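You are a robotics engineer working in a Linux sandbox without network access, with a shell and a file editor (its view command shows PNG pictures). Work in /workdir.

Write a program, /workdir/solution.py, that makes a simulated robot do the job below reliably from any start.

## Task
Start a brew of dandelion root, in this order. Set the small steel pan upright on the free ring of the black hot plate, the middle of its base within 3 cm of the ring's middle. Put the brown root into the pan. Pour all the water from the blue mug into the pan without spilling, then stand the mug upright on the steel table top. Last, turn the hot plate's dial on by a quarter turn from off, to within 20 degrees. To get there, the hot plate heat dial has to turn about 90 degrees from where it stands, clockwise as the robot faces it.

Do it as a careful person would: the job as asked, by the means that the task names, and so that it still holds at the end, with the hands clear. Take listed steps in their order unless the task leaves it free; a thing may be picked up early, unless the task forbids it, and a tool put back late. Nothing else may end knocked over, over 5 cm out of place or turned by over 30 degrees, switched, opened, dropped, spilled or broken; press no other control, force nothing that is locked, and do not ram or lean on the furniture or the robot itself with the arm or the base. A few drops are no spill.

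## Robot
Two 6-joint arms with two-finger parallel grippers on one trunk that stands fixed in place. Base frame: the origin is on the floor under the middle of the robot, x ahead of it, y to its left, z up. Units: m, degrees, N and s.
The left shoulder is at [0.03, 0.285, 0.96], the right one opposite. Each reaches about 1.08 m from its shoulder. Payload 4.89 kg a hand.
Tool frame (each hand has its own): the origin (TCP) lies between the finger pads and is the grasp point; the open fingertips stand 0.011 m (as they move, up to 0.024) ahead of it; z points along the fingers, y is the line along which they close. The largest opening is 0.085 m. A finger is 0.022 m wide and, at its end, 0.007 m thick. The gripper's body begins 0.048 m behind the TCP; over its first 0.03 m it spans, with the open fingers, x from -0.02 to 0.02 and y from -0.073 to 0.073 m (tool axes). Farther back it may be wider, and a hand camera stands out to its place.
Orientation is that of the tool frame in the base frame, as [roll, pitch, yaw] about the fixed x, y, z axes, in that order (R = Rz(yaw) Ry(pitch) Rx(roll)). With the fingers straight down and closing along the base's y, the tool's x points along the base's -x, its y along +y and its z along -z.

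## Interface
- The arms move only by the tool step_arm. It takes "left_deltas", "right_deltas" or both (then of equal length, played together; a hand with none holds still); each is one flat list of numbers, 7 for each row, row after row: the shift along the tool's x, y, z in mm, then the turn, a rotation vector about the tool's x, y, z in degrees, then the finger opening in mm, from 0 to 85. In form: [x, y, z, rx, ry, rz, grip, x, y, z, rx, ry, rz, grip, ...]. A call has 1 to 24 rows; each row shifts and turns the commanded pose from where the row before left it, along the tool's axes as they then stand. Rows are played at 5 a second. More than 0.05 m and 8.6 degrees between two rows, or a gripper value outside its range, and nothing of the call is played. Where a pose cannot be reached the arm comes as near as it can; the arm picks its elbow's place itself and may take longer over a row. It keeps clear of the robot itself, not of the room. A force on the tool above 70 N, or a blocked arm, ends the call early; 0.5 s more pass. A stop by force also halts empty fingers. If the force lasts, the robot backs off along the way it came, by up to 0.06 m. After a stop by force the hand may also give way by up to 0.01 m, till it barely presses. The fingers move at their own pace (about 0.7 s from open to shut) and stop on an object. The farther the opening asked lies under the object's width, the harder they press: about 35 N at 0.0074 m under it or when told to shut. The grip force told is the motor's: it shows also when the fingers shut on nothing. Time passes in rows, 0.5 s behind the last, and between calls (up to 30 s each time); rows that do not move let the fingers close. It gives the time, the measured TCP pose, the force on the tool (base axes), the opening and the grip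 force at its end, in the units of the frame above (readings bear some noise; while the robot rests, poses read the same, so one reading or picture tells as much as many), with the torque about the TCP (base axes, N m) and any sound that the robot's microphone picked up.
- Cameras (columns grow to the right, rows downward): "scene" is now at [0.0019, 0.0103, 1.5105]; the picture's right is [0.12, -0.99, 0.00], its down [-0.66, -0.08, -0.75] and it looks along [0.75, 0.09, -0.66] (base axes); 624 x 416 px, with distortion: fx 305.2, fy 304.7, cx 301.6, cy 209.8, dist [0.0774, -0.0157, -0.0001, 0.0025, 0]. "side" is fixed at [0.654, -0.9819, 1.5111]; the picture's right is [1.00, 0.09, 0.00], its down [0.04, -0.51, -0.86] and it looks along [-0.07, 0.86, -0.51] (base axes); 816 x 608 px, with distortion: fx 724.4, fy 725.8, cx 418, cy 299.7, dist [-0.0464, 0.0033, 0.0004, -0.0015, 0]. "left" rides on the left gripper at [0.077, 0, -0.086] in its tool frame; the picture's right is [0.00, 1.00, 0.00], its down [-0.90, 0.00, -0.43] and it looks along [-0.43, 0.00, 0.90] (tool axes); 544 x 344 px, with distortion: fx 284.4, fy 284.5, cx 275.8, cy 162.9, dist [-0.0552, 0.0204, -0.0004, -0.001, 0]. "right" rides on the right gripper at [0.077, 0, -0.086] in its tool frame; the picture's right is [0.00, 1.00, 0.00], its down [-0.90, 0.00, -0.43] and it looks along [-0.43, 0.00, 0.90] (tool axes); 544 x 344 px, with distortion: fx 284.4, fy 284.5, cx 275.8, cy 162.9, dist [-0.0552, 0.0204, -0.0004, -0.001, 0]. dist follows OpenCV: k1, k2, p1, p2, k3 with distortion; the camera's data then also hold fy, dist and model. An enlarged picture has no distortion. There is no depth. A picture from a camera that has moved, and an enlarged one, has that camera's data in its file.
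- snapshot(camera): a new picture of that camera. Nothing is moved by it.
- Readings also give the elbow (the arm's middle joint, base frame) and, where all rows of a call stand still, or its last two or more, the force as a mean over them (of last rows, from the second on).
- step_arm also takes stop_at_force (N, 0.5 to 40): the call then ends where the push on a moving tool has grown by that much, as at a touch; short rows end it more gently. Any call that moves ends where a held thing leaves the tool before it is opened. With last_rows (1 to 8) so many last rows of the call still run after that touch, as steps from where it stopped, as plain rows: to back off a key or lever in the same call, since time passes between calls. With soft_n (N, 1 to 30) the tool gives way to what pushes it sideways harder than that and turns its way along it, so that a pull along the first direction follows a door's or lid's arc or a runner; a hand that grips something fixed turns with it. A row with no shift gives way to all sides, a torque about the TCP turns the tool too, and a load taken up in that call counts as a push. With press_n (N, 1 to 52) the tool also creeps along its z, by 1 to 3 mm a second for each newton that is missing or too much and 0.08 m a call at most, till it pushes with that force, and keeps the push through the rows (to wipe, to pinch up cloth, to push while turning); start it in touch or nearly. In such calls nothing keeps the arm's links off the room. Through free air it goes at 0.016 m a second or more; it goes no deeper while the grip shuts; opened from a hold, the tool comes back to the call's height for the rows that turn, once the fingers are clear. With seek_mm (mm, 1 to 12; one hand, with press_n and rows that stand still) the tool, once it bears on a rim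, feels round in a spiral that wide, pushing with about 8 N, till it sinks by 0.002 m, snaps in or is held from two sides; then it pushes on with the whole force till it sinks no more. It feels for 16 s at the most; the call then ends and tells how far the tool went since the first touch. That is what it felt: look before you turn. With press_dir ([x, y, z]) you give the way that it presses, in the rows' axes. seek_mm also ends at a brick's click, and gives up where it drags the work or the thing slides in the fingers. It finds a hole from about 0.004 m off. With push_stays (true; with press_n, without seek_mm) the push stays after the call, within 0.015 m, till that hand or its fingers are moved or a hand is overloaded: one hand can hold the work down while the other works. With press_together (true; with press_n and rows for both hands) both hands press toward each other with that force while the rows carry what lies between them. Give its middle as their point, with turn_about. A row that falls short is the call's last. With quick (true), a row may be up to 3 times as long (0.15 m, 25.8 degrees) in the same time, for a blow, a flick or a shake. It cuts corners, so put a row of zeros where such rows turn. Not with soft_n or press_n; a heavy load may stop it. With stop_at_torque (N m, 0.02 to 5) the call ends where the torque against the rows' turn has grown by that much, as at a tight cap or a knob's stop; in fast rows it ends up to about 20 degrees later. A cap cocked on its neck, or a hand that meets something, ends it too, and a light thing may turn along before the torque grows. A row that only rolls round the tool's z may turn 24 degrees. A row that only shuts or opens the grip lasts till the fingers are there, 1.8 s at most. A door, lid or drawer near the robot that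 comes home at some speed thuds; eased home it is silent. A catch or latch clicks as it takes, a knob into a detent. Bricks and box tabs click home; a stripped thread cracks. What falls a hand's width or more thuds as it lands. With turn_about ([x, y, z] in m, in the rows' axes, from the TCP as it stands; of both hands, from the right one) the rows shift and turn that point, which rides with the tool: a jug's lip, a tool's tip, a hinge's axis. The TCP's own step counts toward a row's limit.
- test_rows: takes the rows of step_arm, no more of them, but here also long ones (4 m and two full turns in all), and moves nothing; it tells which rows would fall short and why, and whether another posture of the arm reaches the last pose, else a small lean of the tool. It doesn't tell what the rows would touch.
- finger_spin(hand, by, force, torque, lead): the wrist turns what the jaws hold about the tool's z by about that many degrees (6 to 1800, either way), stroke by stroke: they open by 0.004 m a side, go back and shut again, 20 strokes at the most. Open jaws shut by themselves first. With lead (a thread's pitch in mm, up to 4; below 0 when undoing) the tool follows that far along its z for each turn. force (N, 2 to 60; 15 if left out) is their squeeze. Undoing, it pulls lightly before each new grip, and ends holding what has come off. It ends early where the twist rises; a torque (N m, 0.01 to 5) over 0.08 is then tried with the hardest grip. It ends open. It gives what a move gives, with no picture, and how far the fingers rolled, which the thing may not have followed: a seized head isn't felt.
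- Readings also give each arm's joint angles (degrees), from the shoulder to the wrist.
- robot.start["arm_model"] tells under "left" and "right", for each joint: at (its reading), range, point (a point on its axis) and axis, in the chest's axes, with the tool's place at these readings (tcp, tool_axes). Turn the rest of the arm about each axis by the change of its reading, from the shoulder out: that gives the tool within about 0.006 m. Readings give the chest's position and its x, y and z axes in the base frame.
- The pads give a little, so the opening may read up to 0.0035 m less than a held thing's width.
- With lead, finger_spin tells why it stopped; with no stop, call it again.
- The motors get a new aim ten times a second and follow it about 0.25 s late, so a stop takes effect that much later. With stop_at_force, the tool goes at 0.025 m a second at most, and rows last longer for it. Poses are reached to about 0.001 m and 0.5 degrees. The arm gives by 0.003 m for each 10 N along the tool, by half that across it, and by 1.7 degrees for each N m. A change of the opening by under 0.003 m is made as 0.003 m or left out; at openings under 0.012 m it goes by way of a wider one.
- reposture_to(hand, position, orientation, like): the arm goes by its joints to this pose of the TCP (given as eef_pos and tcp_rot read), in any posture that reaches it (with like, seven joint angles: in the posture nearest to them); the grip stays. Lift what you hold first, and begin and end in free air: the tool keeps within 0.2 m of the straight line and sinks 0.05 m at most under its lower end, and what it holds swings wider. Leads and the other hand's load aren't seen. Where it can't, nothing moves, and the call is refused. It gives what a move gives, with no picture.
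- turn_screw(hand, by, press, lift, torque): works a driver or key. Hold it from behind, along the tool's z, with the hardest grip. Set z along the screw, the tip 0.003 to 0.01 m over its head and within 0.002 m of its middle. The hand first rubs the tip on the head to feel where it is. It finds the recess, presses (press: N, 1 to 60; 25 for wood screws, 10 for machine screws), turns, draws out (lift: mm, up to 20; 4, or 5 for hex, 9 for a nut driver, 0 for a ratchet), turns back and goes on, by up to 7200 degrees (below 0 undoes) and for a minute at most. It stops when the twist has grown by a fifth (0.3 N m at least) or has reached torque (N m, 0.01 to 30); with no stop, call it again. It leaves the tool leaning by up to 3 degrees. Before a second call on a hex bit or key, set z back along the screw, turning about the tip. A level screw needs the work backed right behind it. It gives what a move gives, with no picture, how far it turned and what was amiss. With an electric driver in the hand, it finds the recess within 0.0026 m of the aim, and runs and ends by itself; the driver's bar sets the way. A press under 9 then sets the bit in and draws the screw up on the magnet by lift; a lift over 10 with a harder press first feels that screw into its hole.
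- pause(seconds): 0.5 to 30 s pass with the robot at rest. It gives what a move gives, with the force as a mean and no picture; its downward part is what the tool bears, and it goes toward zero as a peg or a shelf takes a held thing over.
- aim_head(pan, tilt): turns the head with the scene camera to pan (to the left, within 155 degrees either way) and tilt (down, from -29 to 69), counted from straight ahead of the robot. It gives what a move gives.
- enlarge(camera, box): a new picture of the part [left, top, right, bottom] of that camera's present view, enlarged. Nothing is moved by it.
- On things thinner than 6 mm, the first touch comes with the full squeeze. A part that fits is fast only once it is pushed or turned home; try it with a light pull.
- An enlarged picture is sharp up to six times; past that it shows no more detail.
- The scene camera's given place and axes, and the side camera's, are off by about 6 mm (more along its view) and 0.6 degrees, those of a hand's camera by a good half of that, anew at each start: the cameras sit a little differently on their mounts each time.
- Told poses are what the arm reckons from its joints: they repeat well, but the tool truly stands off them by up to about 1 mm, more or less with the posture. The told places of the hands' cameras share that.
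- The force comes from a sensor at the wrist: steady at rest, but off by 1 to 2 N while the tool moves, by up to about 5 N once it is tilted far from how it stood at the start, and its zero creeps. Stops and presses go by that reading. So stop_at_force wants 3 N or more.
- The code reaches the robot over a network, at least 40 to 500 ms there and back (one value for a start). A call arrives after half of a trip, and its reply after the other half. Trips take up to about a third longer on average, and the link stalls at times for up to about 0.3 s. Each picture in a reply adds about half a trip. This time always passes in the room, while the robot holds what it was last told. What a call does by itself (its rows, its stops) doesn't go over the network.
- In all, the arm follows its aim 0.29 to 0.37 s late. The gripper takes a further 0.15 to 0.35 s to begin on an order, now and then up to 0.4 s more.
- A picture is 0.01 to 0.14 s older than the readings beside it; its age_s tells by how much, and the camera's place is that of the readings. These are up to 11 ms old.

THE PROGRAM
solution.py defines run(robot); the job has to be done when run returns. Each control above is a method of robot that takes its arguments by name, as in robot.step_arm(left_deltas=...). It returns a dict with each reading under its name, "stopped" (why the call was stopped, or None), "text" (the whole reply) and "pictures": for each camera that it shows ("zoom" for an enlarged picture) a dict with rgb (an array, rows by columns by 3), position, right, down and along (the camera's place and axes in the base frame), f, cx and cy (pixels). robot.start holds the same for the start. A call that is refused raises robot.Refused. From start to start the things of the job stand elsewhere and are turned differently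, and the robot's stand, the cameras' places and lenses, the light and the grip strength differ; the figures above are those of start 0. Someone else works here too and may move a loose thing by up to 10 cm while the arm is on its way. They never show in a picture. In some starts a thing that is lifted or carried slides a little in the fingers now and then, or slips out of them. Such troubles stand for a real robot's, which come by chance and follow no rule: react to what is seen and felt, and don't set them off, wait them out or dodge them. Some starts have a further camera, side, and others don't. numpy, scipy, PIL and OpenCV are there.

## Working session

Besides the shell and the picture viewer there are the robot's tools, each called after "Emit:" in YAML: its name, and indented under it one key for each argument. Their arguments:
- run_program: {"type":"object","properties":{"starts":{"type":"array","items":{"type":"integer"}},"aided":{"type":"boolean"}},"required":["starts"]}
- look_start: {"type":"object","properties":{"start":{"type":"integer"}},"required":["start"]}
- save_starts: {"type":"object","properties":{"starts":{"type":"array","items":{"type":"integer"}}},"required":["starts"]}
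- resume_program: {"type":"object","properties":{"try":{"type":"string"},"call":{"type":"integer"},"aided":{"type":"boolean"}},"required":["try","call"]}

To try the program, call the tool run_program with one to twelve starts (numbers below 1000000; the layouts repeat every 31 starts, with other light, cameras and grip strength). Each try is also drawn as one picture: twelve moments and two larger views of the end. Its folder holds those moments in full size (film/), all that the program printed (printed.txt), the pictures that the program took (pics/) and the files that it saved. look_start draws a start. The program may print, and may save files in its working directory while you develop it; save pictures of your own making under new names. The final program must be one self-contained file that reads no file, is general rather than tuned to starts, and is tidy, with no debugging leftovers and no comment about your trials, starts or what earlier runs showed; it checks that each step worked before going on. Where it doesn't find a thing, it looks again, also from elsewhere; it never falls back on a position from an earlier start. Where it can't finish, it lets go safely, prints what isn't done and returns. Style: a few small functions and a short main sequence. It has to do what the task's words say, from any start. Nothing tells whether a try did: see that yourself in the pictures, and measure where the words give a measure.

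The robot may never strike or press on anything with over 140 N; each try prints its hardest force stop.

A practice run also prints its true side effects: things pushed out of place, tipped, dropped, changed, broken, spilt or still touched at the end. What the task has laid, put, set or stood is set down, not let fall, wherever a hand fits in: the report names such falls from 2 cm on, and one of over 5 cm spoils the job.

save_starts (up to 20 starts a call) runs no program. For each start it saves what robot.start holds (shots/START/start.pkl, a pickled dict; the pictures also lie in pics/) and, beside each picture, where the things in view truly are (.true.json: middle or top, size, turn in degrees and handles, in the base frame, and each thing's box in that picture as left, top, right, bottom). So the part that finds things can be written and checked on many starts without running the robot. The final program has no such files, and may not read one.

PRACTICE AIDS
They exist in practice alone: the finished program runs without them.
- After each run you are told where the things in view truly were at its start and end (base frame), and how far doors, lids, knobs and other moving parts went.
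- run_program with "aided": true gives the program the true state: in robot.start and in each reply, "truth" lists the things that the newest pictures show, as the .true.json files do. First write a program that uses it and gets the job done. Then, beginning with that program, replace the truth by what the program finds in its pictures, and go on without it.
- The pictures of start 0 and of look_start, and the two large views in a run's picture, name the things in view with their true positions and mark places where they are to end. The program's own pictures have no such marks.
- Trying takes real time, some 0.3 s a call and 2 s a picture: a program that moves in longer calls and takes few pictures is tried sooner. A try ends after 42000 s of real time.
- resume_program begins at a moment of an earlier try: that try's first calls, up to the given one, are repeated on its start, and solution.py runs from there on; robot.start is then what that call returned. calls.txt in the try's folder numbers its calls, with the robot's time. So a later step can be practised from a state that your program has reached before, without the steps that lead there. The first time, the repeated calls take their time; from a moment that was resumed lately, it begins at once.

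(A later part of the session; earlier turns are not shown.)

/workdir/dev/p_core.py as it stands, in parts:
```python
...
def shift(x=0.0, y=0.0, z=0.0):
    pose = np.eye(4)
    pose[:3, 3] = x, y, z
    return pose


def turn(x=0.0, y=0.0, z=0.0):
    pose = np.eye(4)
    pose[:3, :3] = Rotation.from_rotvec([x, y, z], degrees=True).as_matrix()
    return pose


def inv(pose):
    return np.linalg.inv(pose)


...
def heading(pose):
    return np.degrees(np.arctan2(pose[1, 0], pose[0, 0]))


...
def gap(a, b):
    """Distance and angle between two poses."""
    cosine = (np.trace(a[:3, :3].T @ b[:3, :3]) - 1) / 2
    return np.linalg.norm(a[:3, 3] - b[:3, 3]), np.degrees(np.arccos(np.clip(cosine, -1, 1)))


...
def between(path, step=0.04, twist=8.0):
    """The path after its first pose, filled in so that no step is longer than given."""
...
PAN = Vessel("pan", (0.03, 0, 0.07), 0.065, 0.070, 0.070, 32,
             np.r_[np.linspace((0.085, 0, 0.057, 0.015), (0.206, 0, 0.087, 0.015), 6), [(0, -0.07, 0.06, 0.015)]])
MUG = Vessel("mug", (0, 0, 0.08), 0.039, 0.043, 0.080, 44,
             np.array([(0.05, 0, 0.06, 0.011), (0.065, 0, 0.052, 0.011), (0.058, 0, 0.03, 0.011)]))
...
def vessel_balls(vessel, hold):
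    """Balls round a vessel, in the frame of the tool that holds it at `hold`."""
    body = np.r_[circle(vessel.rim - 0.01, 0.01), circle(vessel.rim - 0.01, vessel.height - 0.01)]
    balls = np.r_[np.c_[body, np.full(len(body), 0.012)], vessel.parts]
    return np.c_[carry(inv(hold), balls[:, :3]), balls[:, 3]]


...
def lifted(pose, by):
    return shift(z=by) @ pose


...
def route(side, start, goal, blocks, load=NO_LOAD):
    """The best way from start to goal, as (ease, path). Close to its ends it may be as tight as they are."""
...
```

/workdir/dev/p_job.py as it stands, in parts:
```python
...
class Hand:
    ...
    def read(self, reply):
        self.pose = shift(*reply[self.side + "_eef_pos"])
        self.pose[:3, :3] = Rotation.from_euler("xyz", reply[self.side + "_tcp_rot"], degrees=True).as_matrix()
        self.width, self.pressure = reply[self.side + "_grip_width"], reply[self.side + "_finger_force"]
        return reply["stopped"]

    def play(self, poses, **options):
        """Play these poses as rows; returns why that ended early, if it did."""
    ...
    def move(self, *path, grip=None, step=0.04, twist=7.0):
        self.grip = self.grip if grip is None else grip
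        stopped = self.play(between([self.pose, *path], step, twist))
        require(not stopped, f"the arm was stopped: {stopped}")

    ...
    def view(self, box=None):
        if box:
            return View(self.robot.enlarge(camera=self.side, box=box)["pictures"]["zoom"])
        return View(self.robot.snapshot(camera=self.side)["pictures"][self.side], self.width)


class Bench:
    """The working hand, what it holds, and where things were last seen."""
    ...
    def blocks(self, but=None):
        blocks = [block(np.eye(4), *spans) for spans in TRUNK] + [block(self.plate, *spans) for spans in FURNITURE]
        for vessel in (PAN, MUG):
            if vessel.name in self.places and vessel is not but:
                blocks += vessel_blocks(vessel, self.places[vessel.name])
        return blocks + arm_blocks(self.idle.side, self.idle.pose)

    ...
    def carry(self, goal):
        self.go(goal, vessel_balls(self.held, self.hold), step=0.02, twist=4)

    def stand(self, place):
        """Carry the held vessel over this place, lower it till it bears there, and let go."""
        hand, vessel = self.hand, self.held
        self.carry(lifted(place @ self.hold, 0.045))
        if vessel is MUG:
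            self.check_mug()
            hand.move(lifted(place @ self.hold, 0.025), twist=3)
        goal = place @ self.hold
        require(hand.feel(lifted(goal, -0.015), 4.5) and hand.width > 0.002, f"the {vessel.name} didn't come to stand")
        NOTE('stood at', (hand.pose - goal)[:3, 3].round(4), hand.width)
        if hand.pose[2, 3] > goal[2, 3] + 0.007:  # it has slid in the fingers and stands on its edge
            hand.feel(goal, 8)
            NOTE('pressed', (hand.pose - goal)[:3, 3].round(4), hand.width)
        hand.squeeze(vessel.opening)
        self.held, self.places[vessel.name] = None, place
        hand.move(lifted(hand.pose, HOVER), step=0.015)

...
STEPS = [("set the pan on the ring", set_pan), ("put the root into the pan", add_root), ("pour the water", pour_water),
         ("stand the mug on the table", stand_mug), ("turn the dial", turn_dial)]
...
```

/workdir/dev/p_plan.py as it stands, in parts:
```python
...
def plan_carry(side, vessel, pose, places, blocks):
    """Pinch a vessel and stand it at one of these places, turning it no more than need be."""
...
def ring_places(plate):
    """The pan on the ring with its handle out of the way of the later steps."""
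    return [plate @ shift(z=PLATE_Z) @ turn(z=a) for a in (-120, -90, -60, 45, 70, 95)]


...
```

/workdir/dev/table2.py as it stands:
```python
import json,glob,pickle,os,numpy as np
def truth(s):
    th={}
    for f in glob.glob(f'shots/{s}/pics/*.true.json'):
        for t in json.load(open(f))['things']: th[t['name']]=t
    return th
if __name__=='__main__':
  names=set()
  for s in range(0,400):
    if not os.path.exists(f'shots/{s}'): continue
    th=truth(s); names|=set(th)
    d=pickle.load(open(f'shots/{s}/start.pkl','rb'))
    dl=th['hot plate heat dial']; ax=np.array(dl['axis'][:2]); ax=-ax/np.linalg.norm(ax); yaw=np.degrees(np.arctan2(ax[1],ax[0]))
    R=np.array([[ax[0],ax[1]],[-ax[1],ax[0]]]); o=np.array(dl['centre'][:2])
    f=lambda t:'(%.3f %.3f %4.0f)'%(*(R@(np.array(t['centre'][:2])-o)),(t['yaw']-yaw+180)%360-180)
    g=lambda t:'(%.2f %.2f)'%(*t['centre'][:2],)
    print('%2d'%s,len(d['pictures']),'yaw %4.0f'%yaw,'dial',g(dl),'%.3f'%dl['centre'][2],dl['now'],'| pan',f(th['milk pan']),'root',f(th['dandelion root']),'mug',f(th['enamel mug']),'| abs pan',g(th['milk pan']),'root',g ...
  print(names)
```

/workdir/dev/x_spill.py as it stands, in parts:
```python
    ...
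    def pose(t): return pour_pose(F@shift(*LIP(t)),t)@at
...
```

View /workdir/runs/036_start51/film.png

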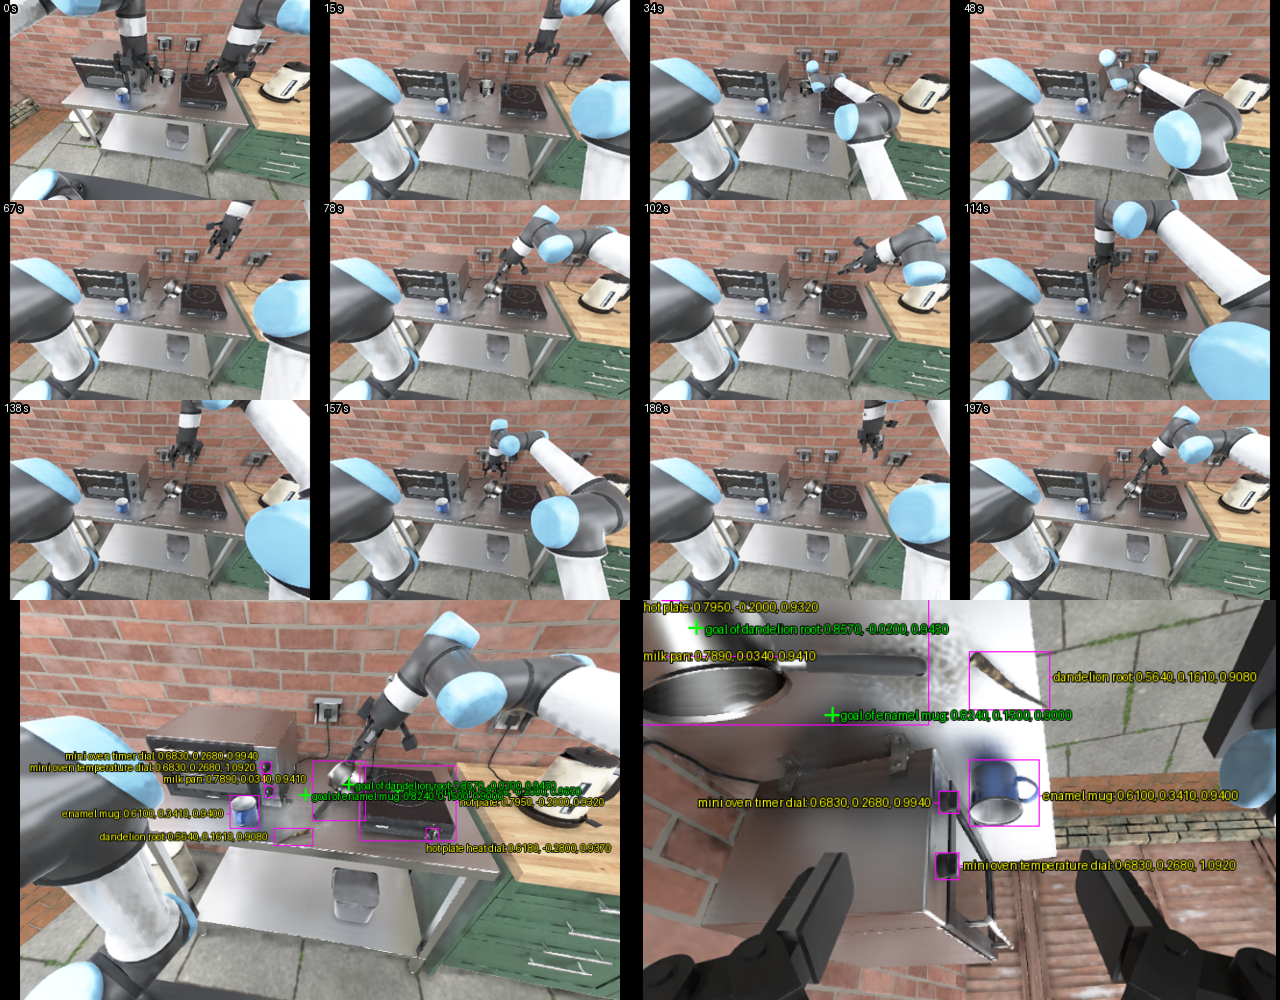

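```bash
cd /workdir; cat dev/e_base.py; cat dev/t_plan.py; cat dev/logs.py; cat runs/036_start51/printed.txt | tail -20
```

```text
import sys,time,os,glob; sys.path.insert(0,'/workdir/dev')
exec(''.join(open('/workdir/dev/%s.py'%p).read() for p in('p_core','p_plan','p_see')))
from logs import log,bgr
import pickle
def NOTE(*a): pass
def _seen(picture, name): return next((t for t in picture['truth'] if t['name'] == name), None)
NAMES = {'pan': 'milk pan', 'mug': 'enamel mug', 'root': 'dandelion root'}
def tpose(name,p):
    t=_seen(p,NAMES[name])
    if not t: return None
    dx, dy = {'pan': (-0.075, 0.003), 'mug': (-0.016, 0), 'root': (0, 0)}[name]
    z = t['foot_top_z'][0] + (0.007 if name == 'root' else 0)
    return shift(*t['centre'][:2], z) @ turn(z=t['yaw']) @ shift(dx, dy)
def tplate(L):
    for p in L:
      for t in p['truth']:
        if t['name'] == 'hot plate heat dial':
            return shift(*t['centre'][:2]) @ turn(z=round(np.degrees(np.arctan2(-t['axis'][1], -t['axis'][0])))) @ shift(0.196, 0.08)
def runs(*pats):
    return [os.path.basename(r) for pat in pats for r in sorted(glob.glob('/workdir/runs/'+pat)) if os.path.exists(r+'/log.pkl')]
def err(a,b):
    d=inv(b)@a; return '(%4.1f %4.1f %4.1f)'%(d[0,3]*1000,d[1,3]*1000,heading(d))
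def draw(im,view,pose,*lines,col=(0,255,0),k=1):
    for l in lines:
        for q in view.pixels(carry(pose,l)): cv2.circle(im,(int((q.real+.5)*k),int((q.imag+.5)*k)),1,col,-1)
import sys,time; sys.path.insert(0,'/workdir/dev')
exec(open('/workdir/dev/p_core.py').read()+open('/workdir/dev/p_plan.py').read())
from table2 import truth
def layout(s):
    th=truth(s); dl=th['hot plate heat dial']; yaw=round(np.degrees(np.arctan2(-dl['axis'][1],-dl['axis'][0])))
    T=shift(*dl['centre'][:2])@turn(z=yaw)@shift(0.196,0.08)
    f=lambda t,dx,dy=0,z=0.9:shift(*t['centre'][:2],z)@turn(z=t['yaw'])@shift(dx,dy)
    return T,f(th['milk pan'],-0.075,0.003),f(th['enamel mug'],-0.016),f(th['dandelion root'],0,0,0.907)
def desc(T,P):
    P=inv(T)@P; y=P[:3,1]; az=np.degrees(np.arctan2(-y[0],y[1])); z=(turn(z=-az)@P)[:3,2]
    return 'az%4.0f ln%3.0f tl%3.0f'%(az,np.degrees(np.arctan2(z[0],-z[2])),np.degrees(np.arcsin(y[2])))
if __name__=='__main__':
  for s in (range(31) if len(sys.argv)<2 else map(int,sys.argv[1:])):
    t0=time.time()
    T,pan,mug,root=layout(s); B=[block(T,*f) for f in FURNITURE]+[block(np.eye(4),*f) for f in TRUNK]
    side='left' if T[1,3]>0 else 'right'
    o={'left':'right','right':'left'}[side]; B+=arm_blocks(o,parked(o))
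    p=plan_carry(side,PAN,pan,ring_places(T),B+vessel_blocks(MUG,mug)); line='%2d pan '%s
    if not p: print(line.replace(' tl  0','').replace(' tl -0',''),'NONE'); continue
    on=p.path[-1]@inv(p.hold); line+='%.2f at%4.0f%s ->%4.0f'%(p.score,np.degrees(np.arctan2(p.grasp[1,3],p.grasp[0,3])),desc(T,pan@p.grasp)[6:12],heading(inv(T)@on))
    r=plan_root(side,root,on,B+vessel_blocks(MUG,mug)); laid=r.path[-1]@inv(r.hold) if r else on
    line+=' | root '+('%.2f %s at %.3f > %s'%(r.score,desc(T,root@r.grasp),(r.hold@shift(z=0.024))[0,3],desc(T,r.path[-1])) if r else 'NONE')
    m=plan_pour(side,mug,on,laid,B)
    line+=' | mug '+('%.2f %s > %s'%(m.score,desc(T,mug@m.grasp),desc(T,m.path[0])) if m else 'NONE')
    if not m or m.score<0.3:
        c=plan_carry(side,MUG,mug,table_places(T),B+vessel_blocks(PAN,on)); 
        if c: m=plan_pour(side,c.path[-1]@inv(c.hold),on,laid,B); line+=' STAGE %.2f %s then %.2f'%(c.score,desc(T,mug@c.grasp),m.score)
        else: line+=' STAGE NONE'
    #line+=' | dial %.2f'%ease(side,[dial_pose(T,a) for a in(-45,0,45)],B[:1]+B[4:]+vessel_blocks(PAN,on)+vessel_blocks(MUG,mug))
    print(line.replace(' tl  0','').replace(' tl -0',''),'%.0fs'%(time.time()-t0),flush=True)
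import sys,pickle,glob; sys.path.insert(0,'/workdir/dev')
import numpy as np,cv2
from scipy.spatial.transform import Rotation
from mont import mont
def log(run):
    L=pickle.load(open(glob.glob(f'/workdir/runs/{run}/log.pkl')[0],'rb'))
    for p in L:
        p['rgb']=cv2.imdecode(np.frombuffer(p['rgb'],'u1'),1); p['run']=run
        C=np.eye(4); C[:3]=np.c_[-np.array(p['down']),p['right'],p['along'],p['position']]
        K=np.eye(4); K[:3,3]=0.077,0,-0.086; K[:3,:3]=Rotation.from_euler('y',-25.4,degrees=True).as_matrix(); p['T']=C@np.linalg.inv(K)
    return L
def bgr(p): return np.ascontiguousarray(p['rgb'][:,:,::-1])
   STOP 19 play<move<go<carry<stand<move_vessel<set_pan stopped in row 19 (right hand): the held thing left the tool; the commanded pose is now the measured one
the arm was stopped: stopped in row 19 (right hand): the held thing left the tool; the commanded pose is now the measured one. I'll try again.
I can't find the pan. I'll try again.
I can't find the pan. I'll try again.
I can't find the pan. I'll try again.
Stopping, as that went wrong too often.
Not done: set the pan on the ring; put the root into the pan; pour the water; stand the mug on the table; turn the dial.
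```

```bash
cd /workdir; cat dev/x_spill.py dev/xs.sh dev/build.sh; cat dev/e_lip.py; ls dev; python dev/t_plan.py 20 15
```

```text
def NOTE(*a): pass
def zoom(robot,cam,c,P,rad):
    P=np.array(P)-c['position']; z=P@c['along']; u=np.array([P@c['right']/z*c['f']+c['cx'],P@c['down']/z*c['f']+c['cy']]); h=rad*c['f']/z
    H,W=c['rgb'].shape[:2]
    return robot.enlarge(camera=cam,box=[int(b) for b in (max(0,u[0]-h*1.3),max(0,u[1]-h),min(W,u[0]+h*1.3),min(H,u[1]+h))])['pictures']['zoom']['rgb'][:,:,::-1]
def run(robot):
    hand=Hand(robot,'right'); hand.grip=0; L=Hand(robot,'left'); P0=hand.pose
    hold=np.array([[-0.7938,-0.0111,0.6081,-0.0104],[-0.0871,0.9916,-0.0955,0.0375],[-0.602,-0.1287,-0.7881,0.0854],[0,0,0,1]])
    hold[:3,:3]=Rotation.from_matrix(hold[:3,:3]).as_matrix()
    at=turn(z=-312)@hold; F=shift(0.811,-0.153,0.965)@turn(z=-97.4)
    def pose(t): return pour_pose(F@shift(*LIP(t)),t)@at
    print(hand.play(between([hand.pose,lifted(pose(30),0.01),pose(40)],0.02,4)))
    hand.move(*[pose(t) for t in range(45,96,5)],twist=RATE/5+0.01)
    hand.move(*[pose(t) for t in range(100,116,5)],twist=1.7); robot.pause(seconds=2)
    hand.move(*[pose(t) for t in range(110,35,-10)],twist=5.1)
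    hand.move(shift(-0.15,-0.3,0.2)@P0)
    L.play(between([L.pose,shift(0.40,0.25,1.35)@aim(-35,25), shift(0.80,-0.15,1.0)@aim(-35,22)@shift(z=-0.45)@inv(CAMERA)],0.04,7))
    c=robot.snapshot(camera='left')['pictures']['left']
    im=cv2.resize(zoom(robot,'left',c,(0.80,-0.15,0.97),0.17),(546,420),interpolation=cv2.INTER_AREA); cv2.putText(im,NAME,(3,16),0,0.5,(0,255,255),1); cv2.imwrite('end.png',im)
cd /workdir; cat dev/p_core.py dev/p_plan.py dev/p_see.py dev/p_job.py dev/x_spill.py > solution.py; echo "$1" >> solution.py; echo "NAME='$1'" >> solution.py
cd /workdir; cat dev/p_core.py dev/p_plan.py dev/p_see.py dev/p_job.py dev/p_debug.py > solution.py; python -m py_compile solution.py; python -m pyflakes solution.py 2>/dev/null
from e_show import *
from e_base import _seen
for r in runs(*sys.argv[1:]):
  L=log(r)
  for p in L:
    if 'check_mug<tip' in p['where']:
        t=_seen(p,'enamel mug'); pan=tpose('pan',p); rt=None
        for q in L:
            if q['call']<p['call'] and _seen(q,'dandelion root'): rt=_seen(q,'dandelion root')
        v=View(p,p['width']); best=None
        for wall in (1,-1):
          for lean in (43,-48):
            spot=shift(0.00008*lean,wall*MUG.wall,0.068)@turn(x=-wall*HANG)@aim(0,lean)@shift(z=-0.005); E=p['T']@inv(spot)
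            if np.linalg.norm(carry(E,(0,0,.04))-t['centre'])<(best[0] if best else 9): best=np.linalg.norm(carry(E,(0,0,.04))-t['centre']),E
        P=find_held_mug(v,best[1],p['T'])
        if P is None: print(r,'none'); continue
        rim=carry(P,circle(0.043,0.08,360)); lip=rim[rim[:,2].argmin()]; d=P[:3,2]*(1,1,0); d/=np.linalg.norm(d); F=shift(*pan[:3,3])@turn(z=np.degrees(np.arctan2(d[1],d[0])))
        R=inv(F)@shift(*rt['centre'])@turn(z=rt['yaw'])
        print(r,'lip',(carry(inv(F),lip)*1000).round(),'tilt',round(np.degrees(np.arccos(P[2,2]))),t['tilt'],'root',(R[:3,3]*1000).round(),round(heading(R)),rt['tilt'],'off root',[round(1000*carry(inv(R)@F,carry(inv(F),lip)+(k,0,0))[1]) for k in (0,.028)], 'tcp',(carry(inv(F),p['T'][:3,3])*1000).round())
base.py
build.sh
dbg.sh
e_base.py
e_h2.py
e_held.py
e_lip.py
e_mask.py
e_pan.py
e_pan2.py
e_plate.py
e_prof.py
e_rep.py
e_rest.py
e_root.py
e_show.py
e_show2.py
e_show3.py
e_ves.py
logs.py
m1.jpg
m2.jpg
mont.py
old_core.py
old_job.py
old_plan.py
p_core.py
p_debug.py
p_hand0.py
p_job.py
p_plan.py
p_see.py
p_stub.py
t_feas.py
t_ik.py
t_mock.py
t_plan.py
t_pour.py
t_why.py
table.py
table2.py
tools.py
x_pour.py
x_root.py
x_spill.py
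xm.py
xs.sh
20 pan 0.25 at  78 ln-33 ->  95 | root 0.90 az 123 ln-20 at 0.015 > az 125 ln 13 | mug 0.37 az   7 ln 38 > az  75 ln 38 tl  6 4s
15 pan 0.25 at  78 ln-33 ->  95 | root 0.90 az -49 ln-20 at 0.015 > az -55 ln 13 | mug 0.62 az  42 ln 48 > az  80 ln 48 tl  6 4s
```

```bash
cd /workdir; cat > dev/x_carry.py <<'EOF'
def NOTE(*a): pass
def run(robot):
    b=Bench(robot); b.hand,b.idle=b.hands['right'],b.hands['left']; hand=b.hand; hand.grip=0
    b.plate=shift(0.618,-0.28)@shift(0.196,0.08)
    pan=b.plate@shift(0.109,0.259,0.9)@turn(z=179)
    b.places['mug']=shift(0.62,0.345,0.9)
    plan=plan_carry('right',PAN,pan,ring_places(b.plate),b.blocks(but=PAN))
    print('start gap',gap(lifted(pan@plan.hold,0.03),hand.pose),plan.score)
    b.held,b.hold=PAN,plan.hold
    sc,path=route('right',hand.pose,lifted(plan.path[-1],0.045),b.blocks(but=PAN),vessel_balls(PAN,plan.hold))
    print(sc,[( (inv(b.plate)@p@inv(plan.hold))[:3,3].round(3).tolist(),round(heading(p@inv(plan.hold)))) for p in path])
    rows=between(path,0.02,4); print(len(rows))
    for k in range(0,len(rows),3):
        st=hand.play(rows[k:k+3]); r=robot.pause(seconds=0.5)
        t=next((t for t in r['truth'] if t['name']=='milk pan'),{})
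        E=hand.pose@inv(plan.hold)
        print(k,st,np.round(carry(E,(0.075,0,0.05)),3),t.get('centre'),t.get('yaw'),t.get('tilt'),hand.width,r['right_force'],r['right_torque'])
        if st: break
EOF
cat dev/p_core.py dev/p_plan.py dev/p_see.py dev/p_job.py dev/x_carry.py > solution.py
```

```text
(no output)
```

Emit:
resume_program:
  try: "036_start51"
  call: 18
  aided: true

```text
start 51: the program ran to its end; ended at 57 s after 14 calls; force stops 0; side effects: none; picture: runs/037_start51/film.png
truly, at the start (base frame, m): milk pan middle [0.844, 0.06, 0.949], turned 180.0 degrees; hot plate top [0.815, -0.2, 0.965], turned -90.0 degrees; dandelion root middle [0.564, 0.161, 0.908], turned -57.0 degrees; enamel mug middle [0.61, 0.341, 0.94], turned -173.0 degrees; cooking table top top [0.824, 0.15, 0.9], turned -90.0 degrees; hot plate heat dial middle [0.619, -0.28, 0.937], turned to 210.0 degrees (shut 210.0, open 0.0); mini oven temperature dial middle [0.683, 0.268, 1.092], turned to -0.0 degrees (shut 0.0, open 270.0); mini oven timer dial middle [0.683, 0.268, 0.994], turned to -0.0 degrees (shut 0.0, open 270.0)
truly, at the end (base frame, m): milk pan middle [0.805, -0.05, 1.014], turned 126.0 degrees; hot plate top [0.815, -0.2, 0.965], turned -90.0 degrees; dandelion root middle [0.564, 0.161, 0.908], turned -57.0 degrees; pan top [0.846, -0.113, 0.97], turned 126.0 degrees; enamel mug middle [0.61, 0.341, 0.94], turned -173.0 degrees; cooking table top top [0.824, 0.15, 0.9], turned -90.0 degrees; hot plate heat dial middle [0.619, -0.28, 0.937], turned to 210.0 degrees (shut 210.0, open 0.0); hot plate middle [0.795, -0.2, 0.932], turned -90.0 degrees; hot plate cord middle [1.081, -0.136, 0.952]; hot plate plug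 middle [1.138, -0.12, 1.12], turned -90.0 degrees; mini oven temperature dial middle [0.683, 0.268, 1.092], turned to -0.0 degrees (shut 0.0, open 270.0); mini oven timer dial middle [0.683, 0.268, 0.994], turned to -0.0 degrees (shut 0.0, open 270.0); mini oven plug middle [1.138, 0.11, 1.12], turned -90.0 degrees
truly, parts that move: hot plate heat dial turns from 210 (shut) to 0 (open) degrees: 210 at the start, 210 to 210 on the way, 210 at the end; mini oven temperature dial turns from 0 (shut) to 270 (open) degrees: -0 at the start, -0 to -0 on the way, -0 at the end; mini oven timer dial turns from 0 (shut) to 270 (open) degrees: -0 at the start, -0 to -0 on the way, -0 at the end
start gap (np.float64(0.0059947652382801595), np.float64(1.5385805951902893)) 0.29642387166668177
0.9259188483331142 [([0.113, 0.255, 0.926], 180), ([0.05, 0.225, 1.009], 180), ([0.0, 0.0, 1.01], 95), ([0.0, 0.0, 1.01], 95)]
29
0 None [0.82  0.041 1.018] [0.86, 0.039, 0.94] 167.0 36 0.006 [0.0, 0.6, -3.6] [-0.01, 0.11, 0.11]
3 None [0.789 0.026 1.059] [0.821, 0.012, 0.974] 168.0 42 0.0044 [0.1, -0.6, -4.5] [-0.04, 0.04, 0.08]
6 None [0.79  0.017 1.061] [0.819, 0.002, 0.979] 157.0 38 0.0044 [1.3, 1.8, 0.2] [0.15, 0.07, 0.01]
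9 None [0.791 0.003 1.058] [0.809, -0.005, 0.993] 149.0 25 0.0048 [1.8, 2.0, 0.9] [0.29, 0.04, 0.07]
12 None [ 0.795 -0.014  1.058] [0.806, -0.02, 1.004] 142.0 18 0.0052 [1.4, 0.2, 1.0] [0.14, -0.03, 0.03]
15 None [ 0.799 -0.033  1.06 ] [0.804, -0.036, 1.01] 133.0 12 0.0052 [1.4, -0.5, 2.5] [0.22, 0.02, -0.05]
18 stopped in row 3 (right hand): the held thing left the tool; the commanded pose is now the measured one [ 0.803 -0.058  1.058] [0.805, -0.05, 1.014] 126.0 0 0.0 [1.3, -0.6, 2.1] [0.19, 0.23, -0.07]
```

```bash
cd /workdir; for r in $(ls -d runs/02[0-6]* runs/036*); do [ -f $r/debug.txt ] && echo -n "$(basename $r): " && grep "truth milk pan" $r/debug.txt | sed 's/.*, \([-0-9]*\), \([0-9]*\)) at \([a-z_]*\)<\([a-z_]*\).*/\2/' | tr '\n' ' ' && grep "stood at" $r/debug.txt | head -1 | cut -c1-70 | tr '\n' ' '; echo; done | grep -v '^$'; python dev/t_plan.py $(seq 0 30) | cut -c1-40 | paste - - -
```

```text
026_start32: 1 1 1 1 0   . stood at [ 0.0007  0.0005 -0.0012] 0.008 @ stand<move_vessel<set_p 
026_start33: 0 7 6 6 5 3 0   . stood at [-0.0002 -0.      0.0105] 0.0084 @ stand<move_vessel<set_ 
026_start34: 0 1 0 1 1 1   . stood at [ 0.001   0.001  -0.0005] 0.0084 @ stand<move_vessel<set_ 
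026_start35: 1 1 1 3 3 0   . stood at [ 0.0008 -0.0003  0.0024] 0.0074 @ stand<move_vessel<set_ 
026_start36: 1 1 2 1   . stood at [ 0.0008  0.0005 -0.0005] 0.0083 @ stand<move_vessel<set_ 
026_start37: 0 5 5 5 0   . stood at [ 0.0009 -0.0004 -0.0008] 0.0059 @ stand<move_vessel<set_ 
026_start38: 0 2 2 2   . stood at [-0.0002  0.0001  0.0006] 0.0072 @ stand<move_vessel<set_ 
026_start39: 0 2 1 2 2 0   . stood at [-0.0001 -0.0004  0.001 ] 0.0083 @ stand<move_vessel<set_ 
026_start41: 1 2 2 2 2   . stood at [-0.0001  0.0005  0.0011] 0.0088 @ stand<move_vessel<set_ 
026_start42: 1 0 1 2 0   . stood at [-0.0003 -0.0003 -0.0013] 0.0076 @ stand<move_vessel<set_ 
026_start43: 0 0 1 1 1 0   . stood at [-0.0001 -0.0011 -0.0007] 0.0083 @ stand<move_vessel<set_ 
026_start49: 0 5 4 5 0   . stood at [ 0.0003  0.0006 -0.0005] 0.0061 @ stand<move_vessel<set_ 
036_start43: 0 1 1 2 1   . stood at [-0.0003 -0.0002 -0.0008] 0.0083 @ stand<move_vessel<set_ 
036_start44: 0 4 5 5 0 0   . stood at [ 0.0005  0.0003 -0.0009] 0.0061 @ stand<move_vessel<set_ 
036_start45: 2 2 2 2 3 3 3 0   . stood at [-0.0001 -0.0007 -0.0025] 0.0056 @ stand<move_vessel<set_ 
036_start46: 0 0 4 4 0   . stood at [-0.0007 -0.0002  0.0035] 0.008 @ stand<move_vessel<set_p 
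036_start47: 0 2 2 2   . stood at [ 0.0004 -0.0002  0.0008] 0.0085 @ stand<move_vessel<set_ 
036_start48: 0 4 5 5 5 0 0   . stood at [-0.0002 -0.0003  0.0082] 0.0089 @ stand<move_vessel<set_ 
036_start50: 1 3 3 2   . stood at [0.0007 0.0002 0.0028] 0.0081 @ stand<move_vessel<set_pan 
036_start51: 1 1 44 
036_start52: 0 1 1 1   . stood at [ 0.0012 -0.0007 -0.    ] 0.0088 @ stand<move_vessel<set_ 
036_start53: 0 0 1 0 1 1   . stood at [ 0.0005  0.0008 -0.0007] 0.0086 @ stand<move_vessel<set_ 
036_start54: 0 0 17 25 26 26 0 1 2 3 3 0   . stood at [-0.0001  0.0004  0.0281] 0.0055 @ stand<move_vessel<set_ 
036_start55: 1 2 2 3 0   . stood at [ 0.0008  0.0002 -0.0002] 0.0067 @ stand<move_vessel<set_ 
 0 pan 0.67 at 126 ln 33 ->  95 | root 0	 1 pan 0.23 at -42 ln 33 ->-120 | root 0	 2 pan 0.39 at  90 ln 50 ->  95 | root 0
 3 pan 0.23 at -42 ln 33 ->-120 | root 0	 4 pan 0.40 at -42 ln 22 ->-120 | root 0	 5 pan 0.59 at 102 ln 42 ->-120 | root 0
 6 pan 0.76 at  54 ln 10 ->-120 | root 0	 7 pan 0.40 at  42 ln 22 ->-120 | root 0	 8 pan 0.60 at 102 ln 42 ->  95 | root 0
 9 pan 0.21 at  90 ln 42 ->-120 | root 0	10 pan 0.37 at  90 ln 50 ->  95 | root 0	11 pan 0.67 at 102 ln 33 ->-120 | root 0
12 pan 0.65 at 114 ln 42 ->-120 | root 0	13 pan 0.76 at  54 ln 10 ->-120 | root 0	14 pan 0.77 at 126 ln 10 ->-120 | root 0
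15 pan 0.25 at  78 ln-33 ->  95 | root 0	16 pan 0.23 at -42 ln 33 ->-120 | root 0	17 pan 0.37 at  90 ln 50 ->  95 | root 0
18 pan 0.67 at 102 ln 33 ->-120 | root 0	19 pan 0.62 at  90 ln 33 ->-120 | root 0	20 pan 0.25 at  78 ln-33 ->  95 | root 0
21 pan 0.64 at 102 ln 42 ->-120 | root 0	22 pan 0.54 at  90 ln 42 ->  95 | root 0	23 pan 0.40 at -42 ln 22 ->-120 | root 0
24 pan 0.57 at -42 ln 10 ->-120 | root 0	25 pan 0.78 at 162 ln 22 ->  95 | root 0	26 pan 0.23 at -42 ln 33 ->-120 | root 0
27 pan 0.69 at  42 ln 22 ->-120 | root 0	28 pan 0.14 at -42 ln 33 ->-120 | root 0	29 pan 0.77 at 126 ln 10 ->-120 | root 0
30 pan 0.67 at  90 ln 22 ->  95 | root 0		
```

```bash
cd /workdir; grep -n -E "milk pan|again|stood|pressed|= pan" runs/036_start54/debug.txt | cut -c1-130| head -30; cat > dev/x_carry2.py <<'EOF'
def NOTE(*a): pass
def run(robot):
    hand=Hand(robot,'right'); hand.grip=0
    def show(tag):
        r=robot.pause(seconds=0.5); t=next((t for t in r['truth'] if t['name']=='milk pan'),{})
        R=hand.pose[:3,:3]
        print(tag,hand.pose[:3,3].round(3),t.get('centre'),t.get('yaw'),t.get('tilt'),r['right_grip_width'],r['right_finger_force'],(np.array(r['right_force'])@R).round(1),(np.array(r['right_torque'])@R).round(2))
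    show('0'); robot.pause(seconds=3); show('3s')
    hand.move(shift(-0.03,0,0)@hand.pose,step=0.02); show('side')
    hand.move(shift(0.03,0,0)@hand.pose,step=0.02); show('back')
    for k in range(6):
        hand.move(shift(-0.01,-0.005,0.014)@hand.pose,step=0.02); show('up')
    hand.view()
EOF
cat dev/p_core.py dev/p_plan.py dev/p_see.py dev/p_job.py dev/x_carry2.py > solution.py
```

```text
6:  = pan 0.067 0.266 0.900 -180 err -0 -6 0
7:there is no free way for the arm. I'll try again.
9:  = pan 0.067 0.263 0.900 -180 err 0 -3 0
10:      truth milk pan (0.91, 0.06, 0.949, 179, 0) at play<move<go<pinch<move_vessel<set_pan
12:the pan seems to have been moved. I'll try again.
14:  = pan 0.120 0.313 0.900 -180 err -0 -5 1
16:      truth milk pan (0.914, 0.062, 0.949, 175, 0) at play<squeeze<pinch<move_vessel<set_pan
17:      truth milk pan (0.926, 0.065, 0.945, 170, 17) at play<move<pinch<move_vessel<set_pan
18:      truth milk pan (0.885, -0.146, 1.018, 93, 25) at play<move<go<carry<stand<move_vessel<set_pan
19:      truth milk pan (0.881, -0.205, 1.02, 78, 26) at play<move<go<carry<stand<move_vessel<set_pan
20:      truth milk pan (0.881, -0.205, 1.004, 78, 26) at play<feel<stand<move_vessel<set_pan
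21:  . stood at [-0.0001  0.0004  0.0281] 0.0055 @ stand<move_vessel<set_pan
22:  . pressed [-0.0003  0.0004  0.0277] 0.0055 @ stand<move_vessel<set_pan
23:      truth milk pan (0.881, -0.228, 1.014, 78, 0) at play<squeeze<stand<move_vessel<set_pan
25:  = pan -0.007 -0.052 0.965 78 err -4 5 -0
26:the pan stands off the ring. I'll try again.
28:  = pan 0.001 -0.048 0.965 80 err 2 -1 2
30:      truth milk pan (0.885, -0.233, 1.014, 76, 1) at play<squeeze<pinch<move_vessel<set_pan
31:      truth milk pan (0.886, -0.235, 1.05, 76, 2) at play<move<pinch<move_vessel<set_pan
32:      truth milk pan (0.896, -0.187, 1.069, 66, 3) at play<move<go<carry<stand<move_vessel<set_pan
33:      truth milk pan (0.897, -0.189, 1.021, 66, 3) at play<feel<stand<move_vessel<set_pan
34:  . stood at [ 0.0002 -0.0009 -0.0015] 0.0055 @ stand<move_vessel<set_pan
35:      truth milk pan (0.897, -0.188, 1.014, 66, 0) at play<squeeze<stand<move_vessel<set_pan
37:  = pan 0.000 -0.007 0.965 66 err -3 -1 -0
39:  = pan 0.000 -0.007 0.965 66 err -3 -1 -0
58:  = pan -0.007 -0.001 0.965 64 err -1 6 -1
82:  . stood at [0.0002 0.0001 0.0038] 0.0099 @ stand<stand_mug
```

Emit:
resume_program:
  try: "036_start51"
  call: 18
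  aided: true

```text
start 51: the program ran to its end; ended at 62 s after 20 calls; force stops 0; side effects: pan is still touched; picture: runs/038_start51/film.png
truly, at the start (base frame, m): milk pan middle [0.844, 0.06, 0.949], turned 180.0 degrees; hot plate top [0.815, -0.2, 0.965], turned -90.0 degrees; dandelion root middle [0.564, 0.161, 0.908], turned -57.0 degrees; enamel mug middle [0.61, 0.341, 0.94], turned -173.0 degrees; cooking table top top [0.824, 0.15, 0.9], turned -90.0 degrees; hot plate heat dial middle [0.619, -0.28, 0.937], turned to 210.0 degrees (shut 210.0, open 0.0); mini oven temperature dial middle [0.683, 0.268, 1.092], turned to -0.0 degrees (shut 0.0, open 270.0); mini oven timer dial middle [0.683, 0.268, 0.994], turned to -0.0 degrees (shut 0.0, open 270.0)
truly, at the end (base frame, m): milk pan middle [0.824, 0.037, 1.003], turned 167.0 degrees; hot plate top [0.815, -0.2, 0.965], turned -90.0 degrees; dandelion root middle [0.564, 0.161, 0.908], turned -57.0 degrees; pan top [0.906, 0.009, 1.006], turned 167.0 degrees; enamel mug middle [0.61, 0.341, 0.94], turned -173.0 degrees; cooking table top top [0.824, 0.15, 0.9], turned -90.0 degrees; hot plate heat dial middle [0.619, -0.28, 0.937], turned to 210.0 degrees (shut 210.0, open 0.0); hot plate middle [0.795, -0.2, 0.932], turned -90.0 degrees; hot plate cord middle [1.081, -0.136, 0.952]; hot plate plug middle [1.138, -0.12, 1.12], turned -90.0 degrees; mini oven plug middle [1.138, 0.11, 1.12], turned -90.0 degrees; mini oven cord middle [1.098, 0.157, 0.949]; mini oven temperature dial middle [0.683, 0.268, 1.092], turned to -0.0 degrees (shut 0.0, open 270.0); mini oven timer dial middle [0.683, 0.268, 0.994], turned to -0.0 degrees (shut 0.0, open 270.0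)
truly, parts that move: hot plate heat dial turns from 210 (shut) to 0 (open) degrees: 210 at the start, 210 to 210 on the way, 210 at the end; mini oven temperature dial turns from 0 (shut) to 270 (open) degrees: -0 at the start, -0 to -0 on the way, -0 at the end; mini oven timer dial turns from 0 (shut) to 270 (open) degrees: -0 at the start, -0 to -0 on the way, -0 at the end
0 [ 0.913 -0.007  0.987] [0.855, 0.067, 0.977] 172.0 1 0.008 30.5 [-2.2  1.4  3.3] [-0.04  0.1  -0.16]
3s [ 0.913 -0.007  0.987] [0.855, 0.067, 0.977] 172.0 1 0.008 30.7 [-2.4  1.   3.5] [-0.1   0.13 -0.15]
side [ 0.882 -0.007  0.988] [0.824, 0.067, 0.978] 172.0 0 0.008 30.7 [-2.1  0.8  3.9] [-0.1   0.09 -0.16]
back [ 0.912 -0.007  0.988] [0.854, 0.067, 0.978] 172.0 0 0.008 31.0 [-2.2  1.5  2.9] [-0.02  0.09 -0.15]
up [ 0.902 -0.012  1.002] [0.844, 0.062, 0.992] 172.0 0 0.008 30.4 [-2.4  1.3  3.8] [-0.02  0.11 -0.17]
up [ 0.893 -0.018  1.014] [0.865, 0.057, 0.947] 167.0 33 0.0076 30.4 [-2.2  1.2  3.6] [-0.08 -0.01 -0.14]
up [ 0.883 -0.023  1.03 ] [0.854, 0.052, 0.962] 167.0 33 0.0076 30.6 [-2.2  1.1  3.6] [-0.09 -0.03 -0.15]
up [ 0.872 -0.028  1.043] [0.844, 0.047, 0.975] 167.0 33 0.0072 30.8 [-2.6  1.3  3.7] [-0.07  0.03 -0.14]
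up [ 0.863 -0.032  1.057] [0.834, 0.042, 0.99] 167.0 33 0.0072 30.4 [-2.5  0.8  3.7] [-0.11  0.03 -0.14]
up [ 0.852 -0.037  1.071] [0.824, 0.037, 1.003] 167.0 33 0.0072 30.7 [-2.1  1.   3.8] [-0.09 -0.04 -0.13]
```

```bash
cd /workdir; ls runs/038_start51/pics runs/036_start54/pics | head -20; cat dev/e_show.py dev/mont.py dev/e_h2.py
```

```text
runs/036_start54/pics:
000_left.json
000_left.png
000_right.json
000_right.png
000_scene.json
000_scene.png
000_side.json
000_side.png
005_zoom.json
005_zoom.png
009_right.json
009_right.png
011_right.json
011_right.png
014_right.json
014_right.png
019_right.json
019_right.png
022_right.json
from e_base import *
from e_base import _seen
def crop(p,v,centre,rad,size=310):
    c=v.pixels(centre); h=rad*v.scale(centre); k=size/(2*h)
    M=np.array([[k,0,size/2-k*c.real],[0,k,size/2-k*c.imag]])
    im=cv2.warpAffine(bgr(p),M,(size,size),flags=cv2.INTER_CUBIC)
    def dr(pose,*lines,col=(0,255,0)):
        for l in lines:
            for q in v.pixels(carry(pose,l)): cv2.circle(im,(int(round(k*q.real+M[0,2])),int(round(k*q.imag+M[1,2]))),1,col,-1)
    return im,dr
def sheet(ims,cols=6,out='/tmp/m.png'):
    ims=ims+[ims[0]*0]*(-len(ims)%cols); cv2.imwrite(out,np.vstack([np.hstack(ims[i:i+cols]) for i in range(0,len(ims),cols)]))
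def label(im,t): cv2.putText(im,t,(3,14),0,0.45,(0,255,255),1)
if __name__=='__main__':
  R=pickle.load(open('/tmp/R.pkl','rb')); ims=[]
  for n,ves,rad in (('pan',PAN,0.16),('mug',MUG,0.085)):
    G=[r for r in R if r[3]==n and r[4] and r[8]<0.012]
    G=sorted(G,key=lambda r:r[6])
    for r in G[:3]+[G[10],G[25],G[-5]]:
        p=log(r[0])[r[1]]; v=View(p); t=tpose(n,p); P=t@r[10]
        im,dr=crop(p,v,carry(t,(0.07*(n=='pan'),0,0.06)),rad); H=(PAN_HANDLE if n=='pan' else MUG_HANDLE)[0]
        dr(P,RIM_EDGES[n][0],H); dr(t,H,col=(0,0,255)); label(im,'%s %d %.2f %.2f %.2f'%(r[0][4:],r[1],*r[5:8])); ims.append(im)
  sheet(ims)
import sys,cv2,numpy as np
def mont(files,out,cols,scale=1.0,labels=None):
    ims=[cv2.imread(f) if isinstance(f,str) else f for f in files]
    h=max(i.shape[0] for i in ims); w=max(i.shape[1] for i in ims)
    rows=(len(ims)+cols-1)//cols
    M=np.zeros((rows*h,cols*w,3),np.uint8)
    for k,i in enumerate(ims):
        i=i.copy()
        if labels: cv2.putText(i,str(labels[k]),(5,22),0,0.7,(0,255,255),2)
        M[k//cols*h:k//cols*h+i.shape[0],k%cols*w:k%cols*w+i.shape[1]]=i
    if scale!=1: M=cv2.resize(M,None,fx=scale,fy=scale,interpolation=cv2.INTER_AREA if scale<1 else cv2.INTER_CUBIC)
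    cv2.imwrite(out,M)
if __name__=='__main__':
    mont(sys.argv[4:],sys.argv[1],int(sys.argv[2]),float(sys.argv[3]),[f.split('/')[-1][:-4] if 'shots' not in f else f.split('/')[1] for f in sys.argv[4:]])
from e_show import *
from e_base import _seen
ims=[]
for r in sys.argv[1:]:
  for p in log(r):
    w=p['where']
    if 'check_mug' in w or w.startswith('view<pinch'):
        im=bgr(p); t=_seen(p,'enamel mug'); label(im,'%d %s %s w%.4f'%(p['call'],w[5:25],t and t['tilt'],p['width'])); ims.append(im)
        print(p['call'],t)
sheet(ims,3)
```

```bash
cd /workdir; ls runs/038_start51/ runs/038_start51/pics 2>/dev/null | head; python - <<'EOF'
import re
s=open('dev/p_job.py').read()
s=s.replace("        self.carry(lifted(place @ self.hold, 0.045))\n        if vessel is MUG:","        NOTE('HOLD', self.hold.round(5).tolist()); hand.view()\n        self.carry(lifted(place @ self.hold, 0.045))\n        hand.view()\n        if vessel is MUG:")
s+="\nSTEPS = STEPS[:1]\n"
open('/tmp/job_x.py','w').write(s)
EOF
cat dev/p_core.py dev/p_plan.py dev/p_see.py /tmp/job_x.py dev/p_debug.py > solution.py; python -m py_compile solution.py
```

```text
runs/038_start51/:
calls.txt
film
film.png
pics
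printed.txt
solution.py

runs/038_start51/pics:
049_right.json
```

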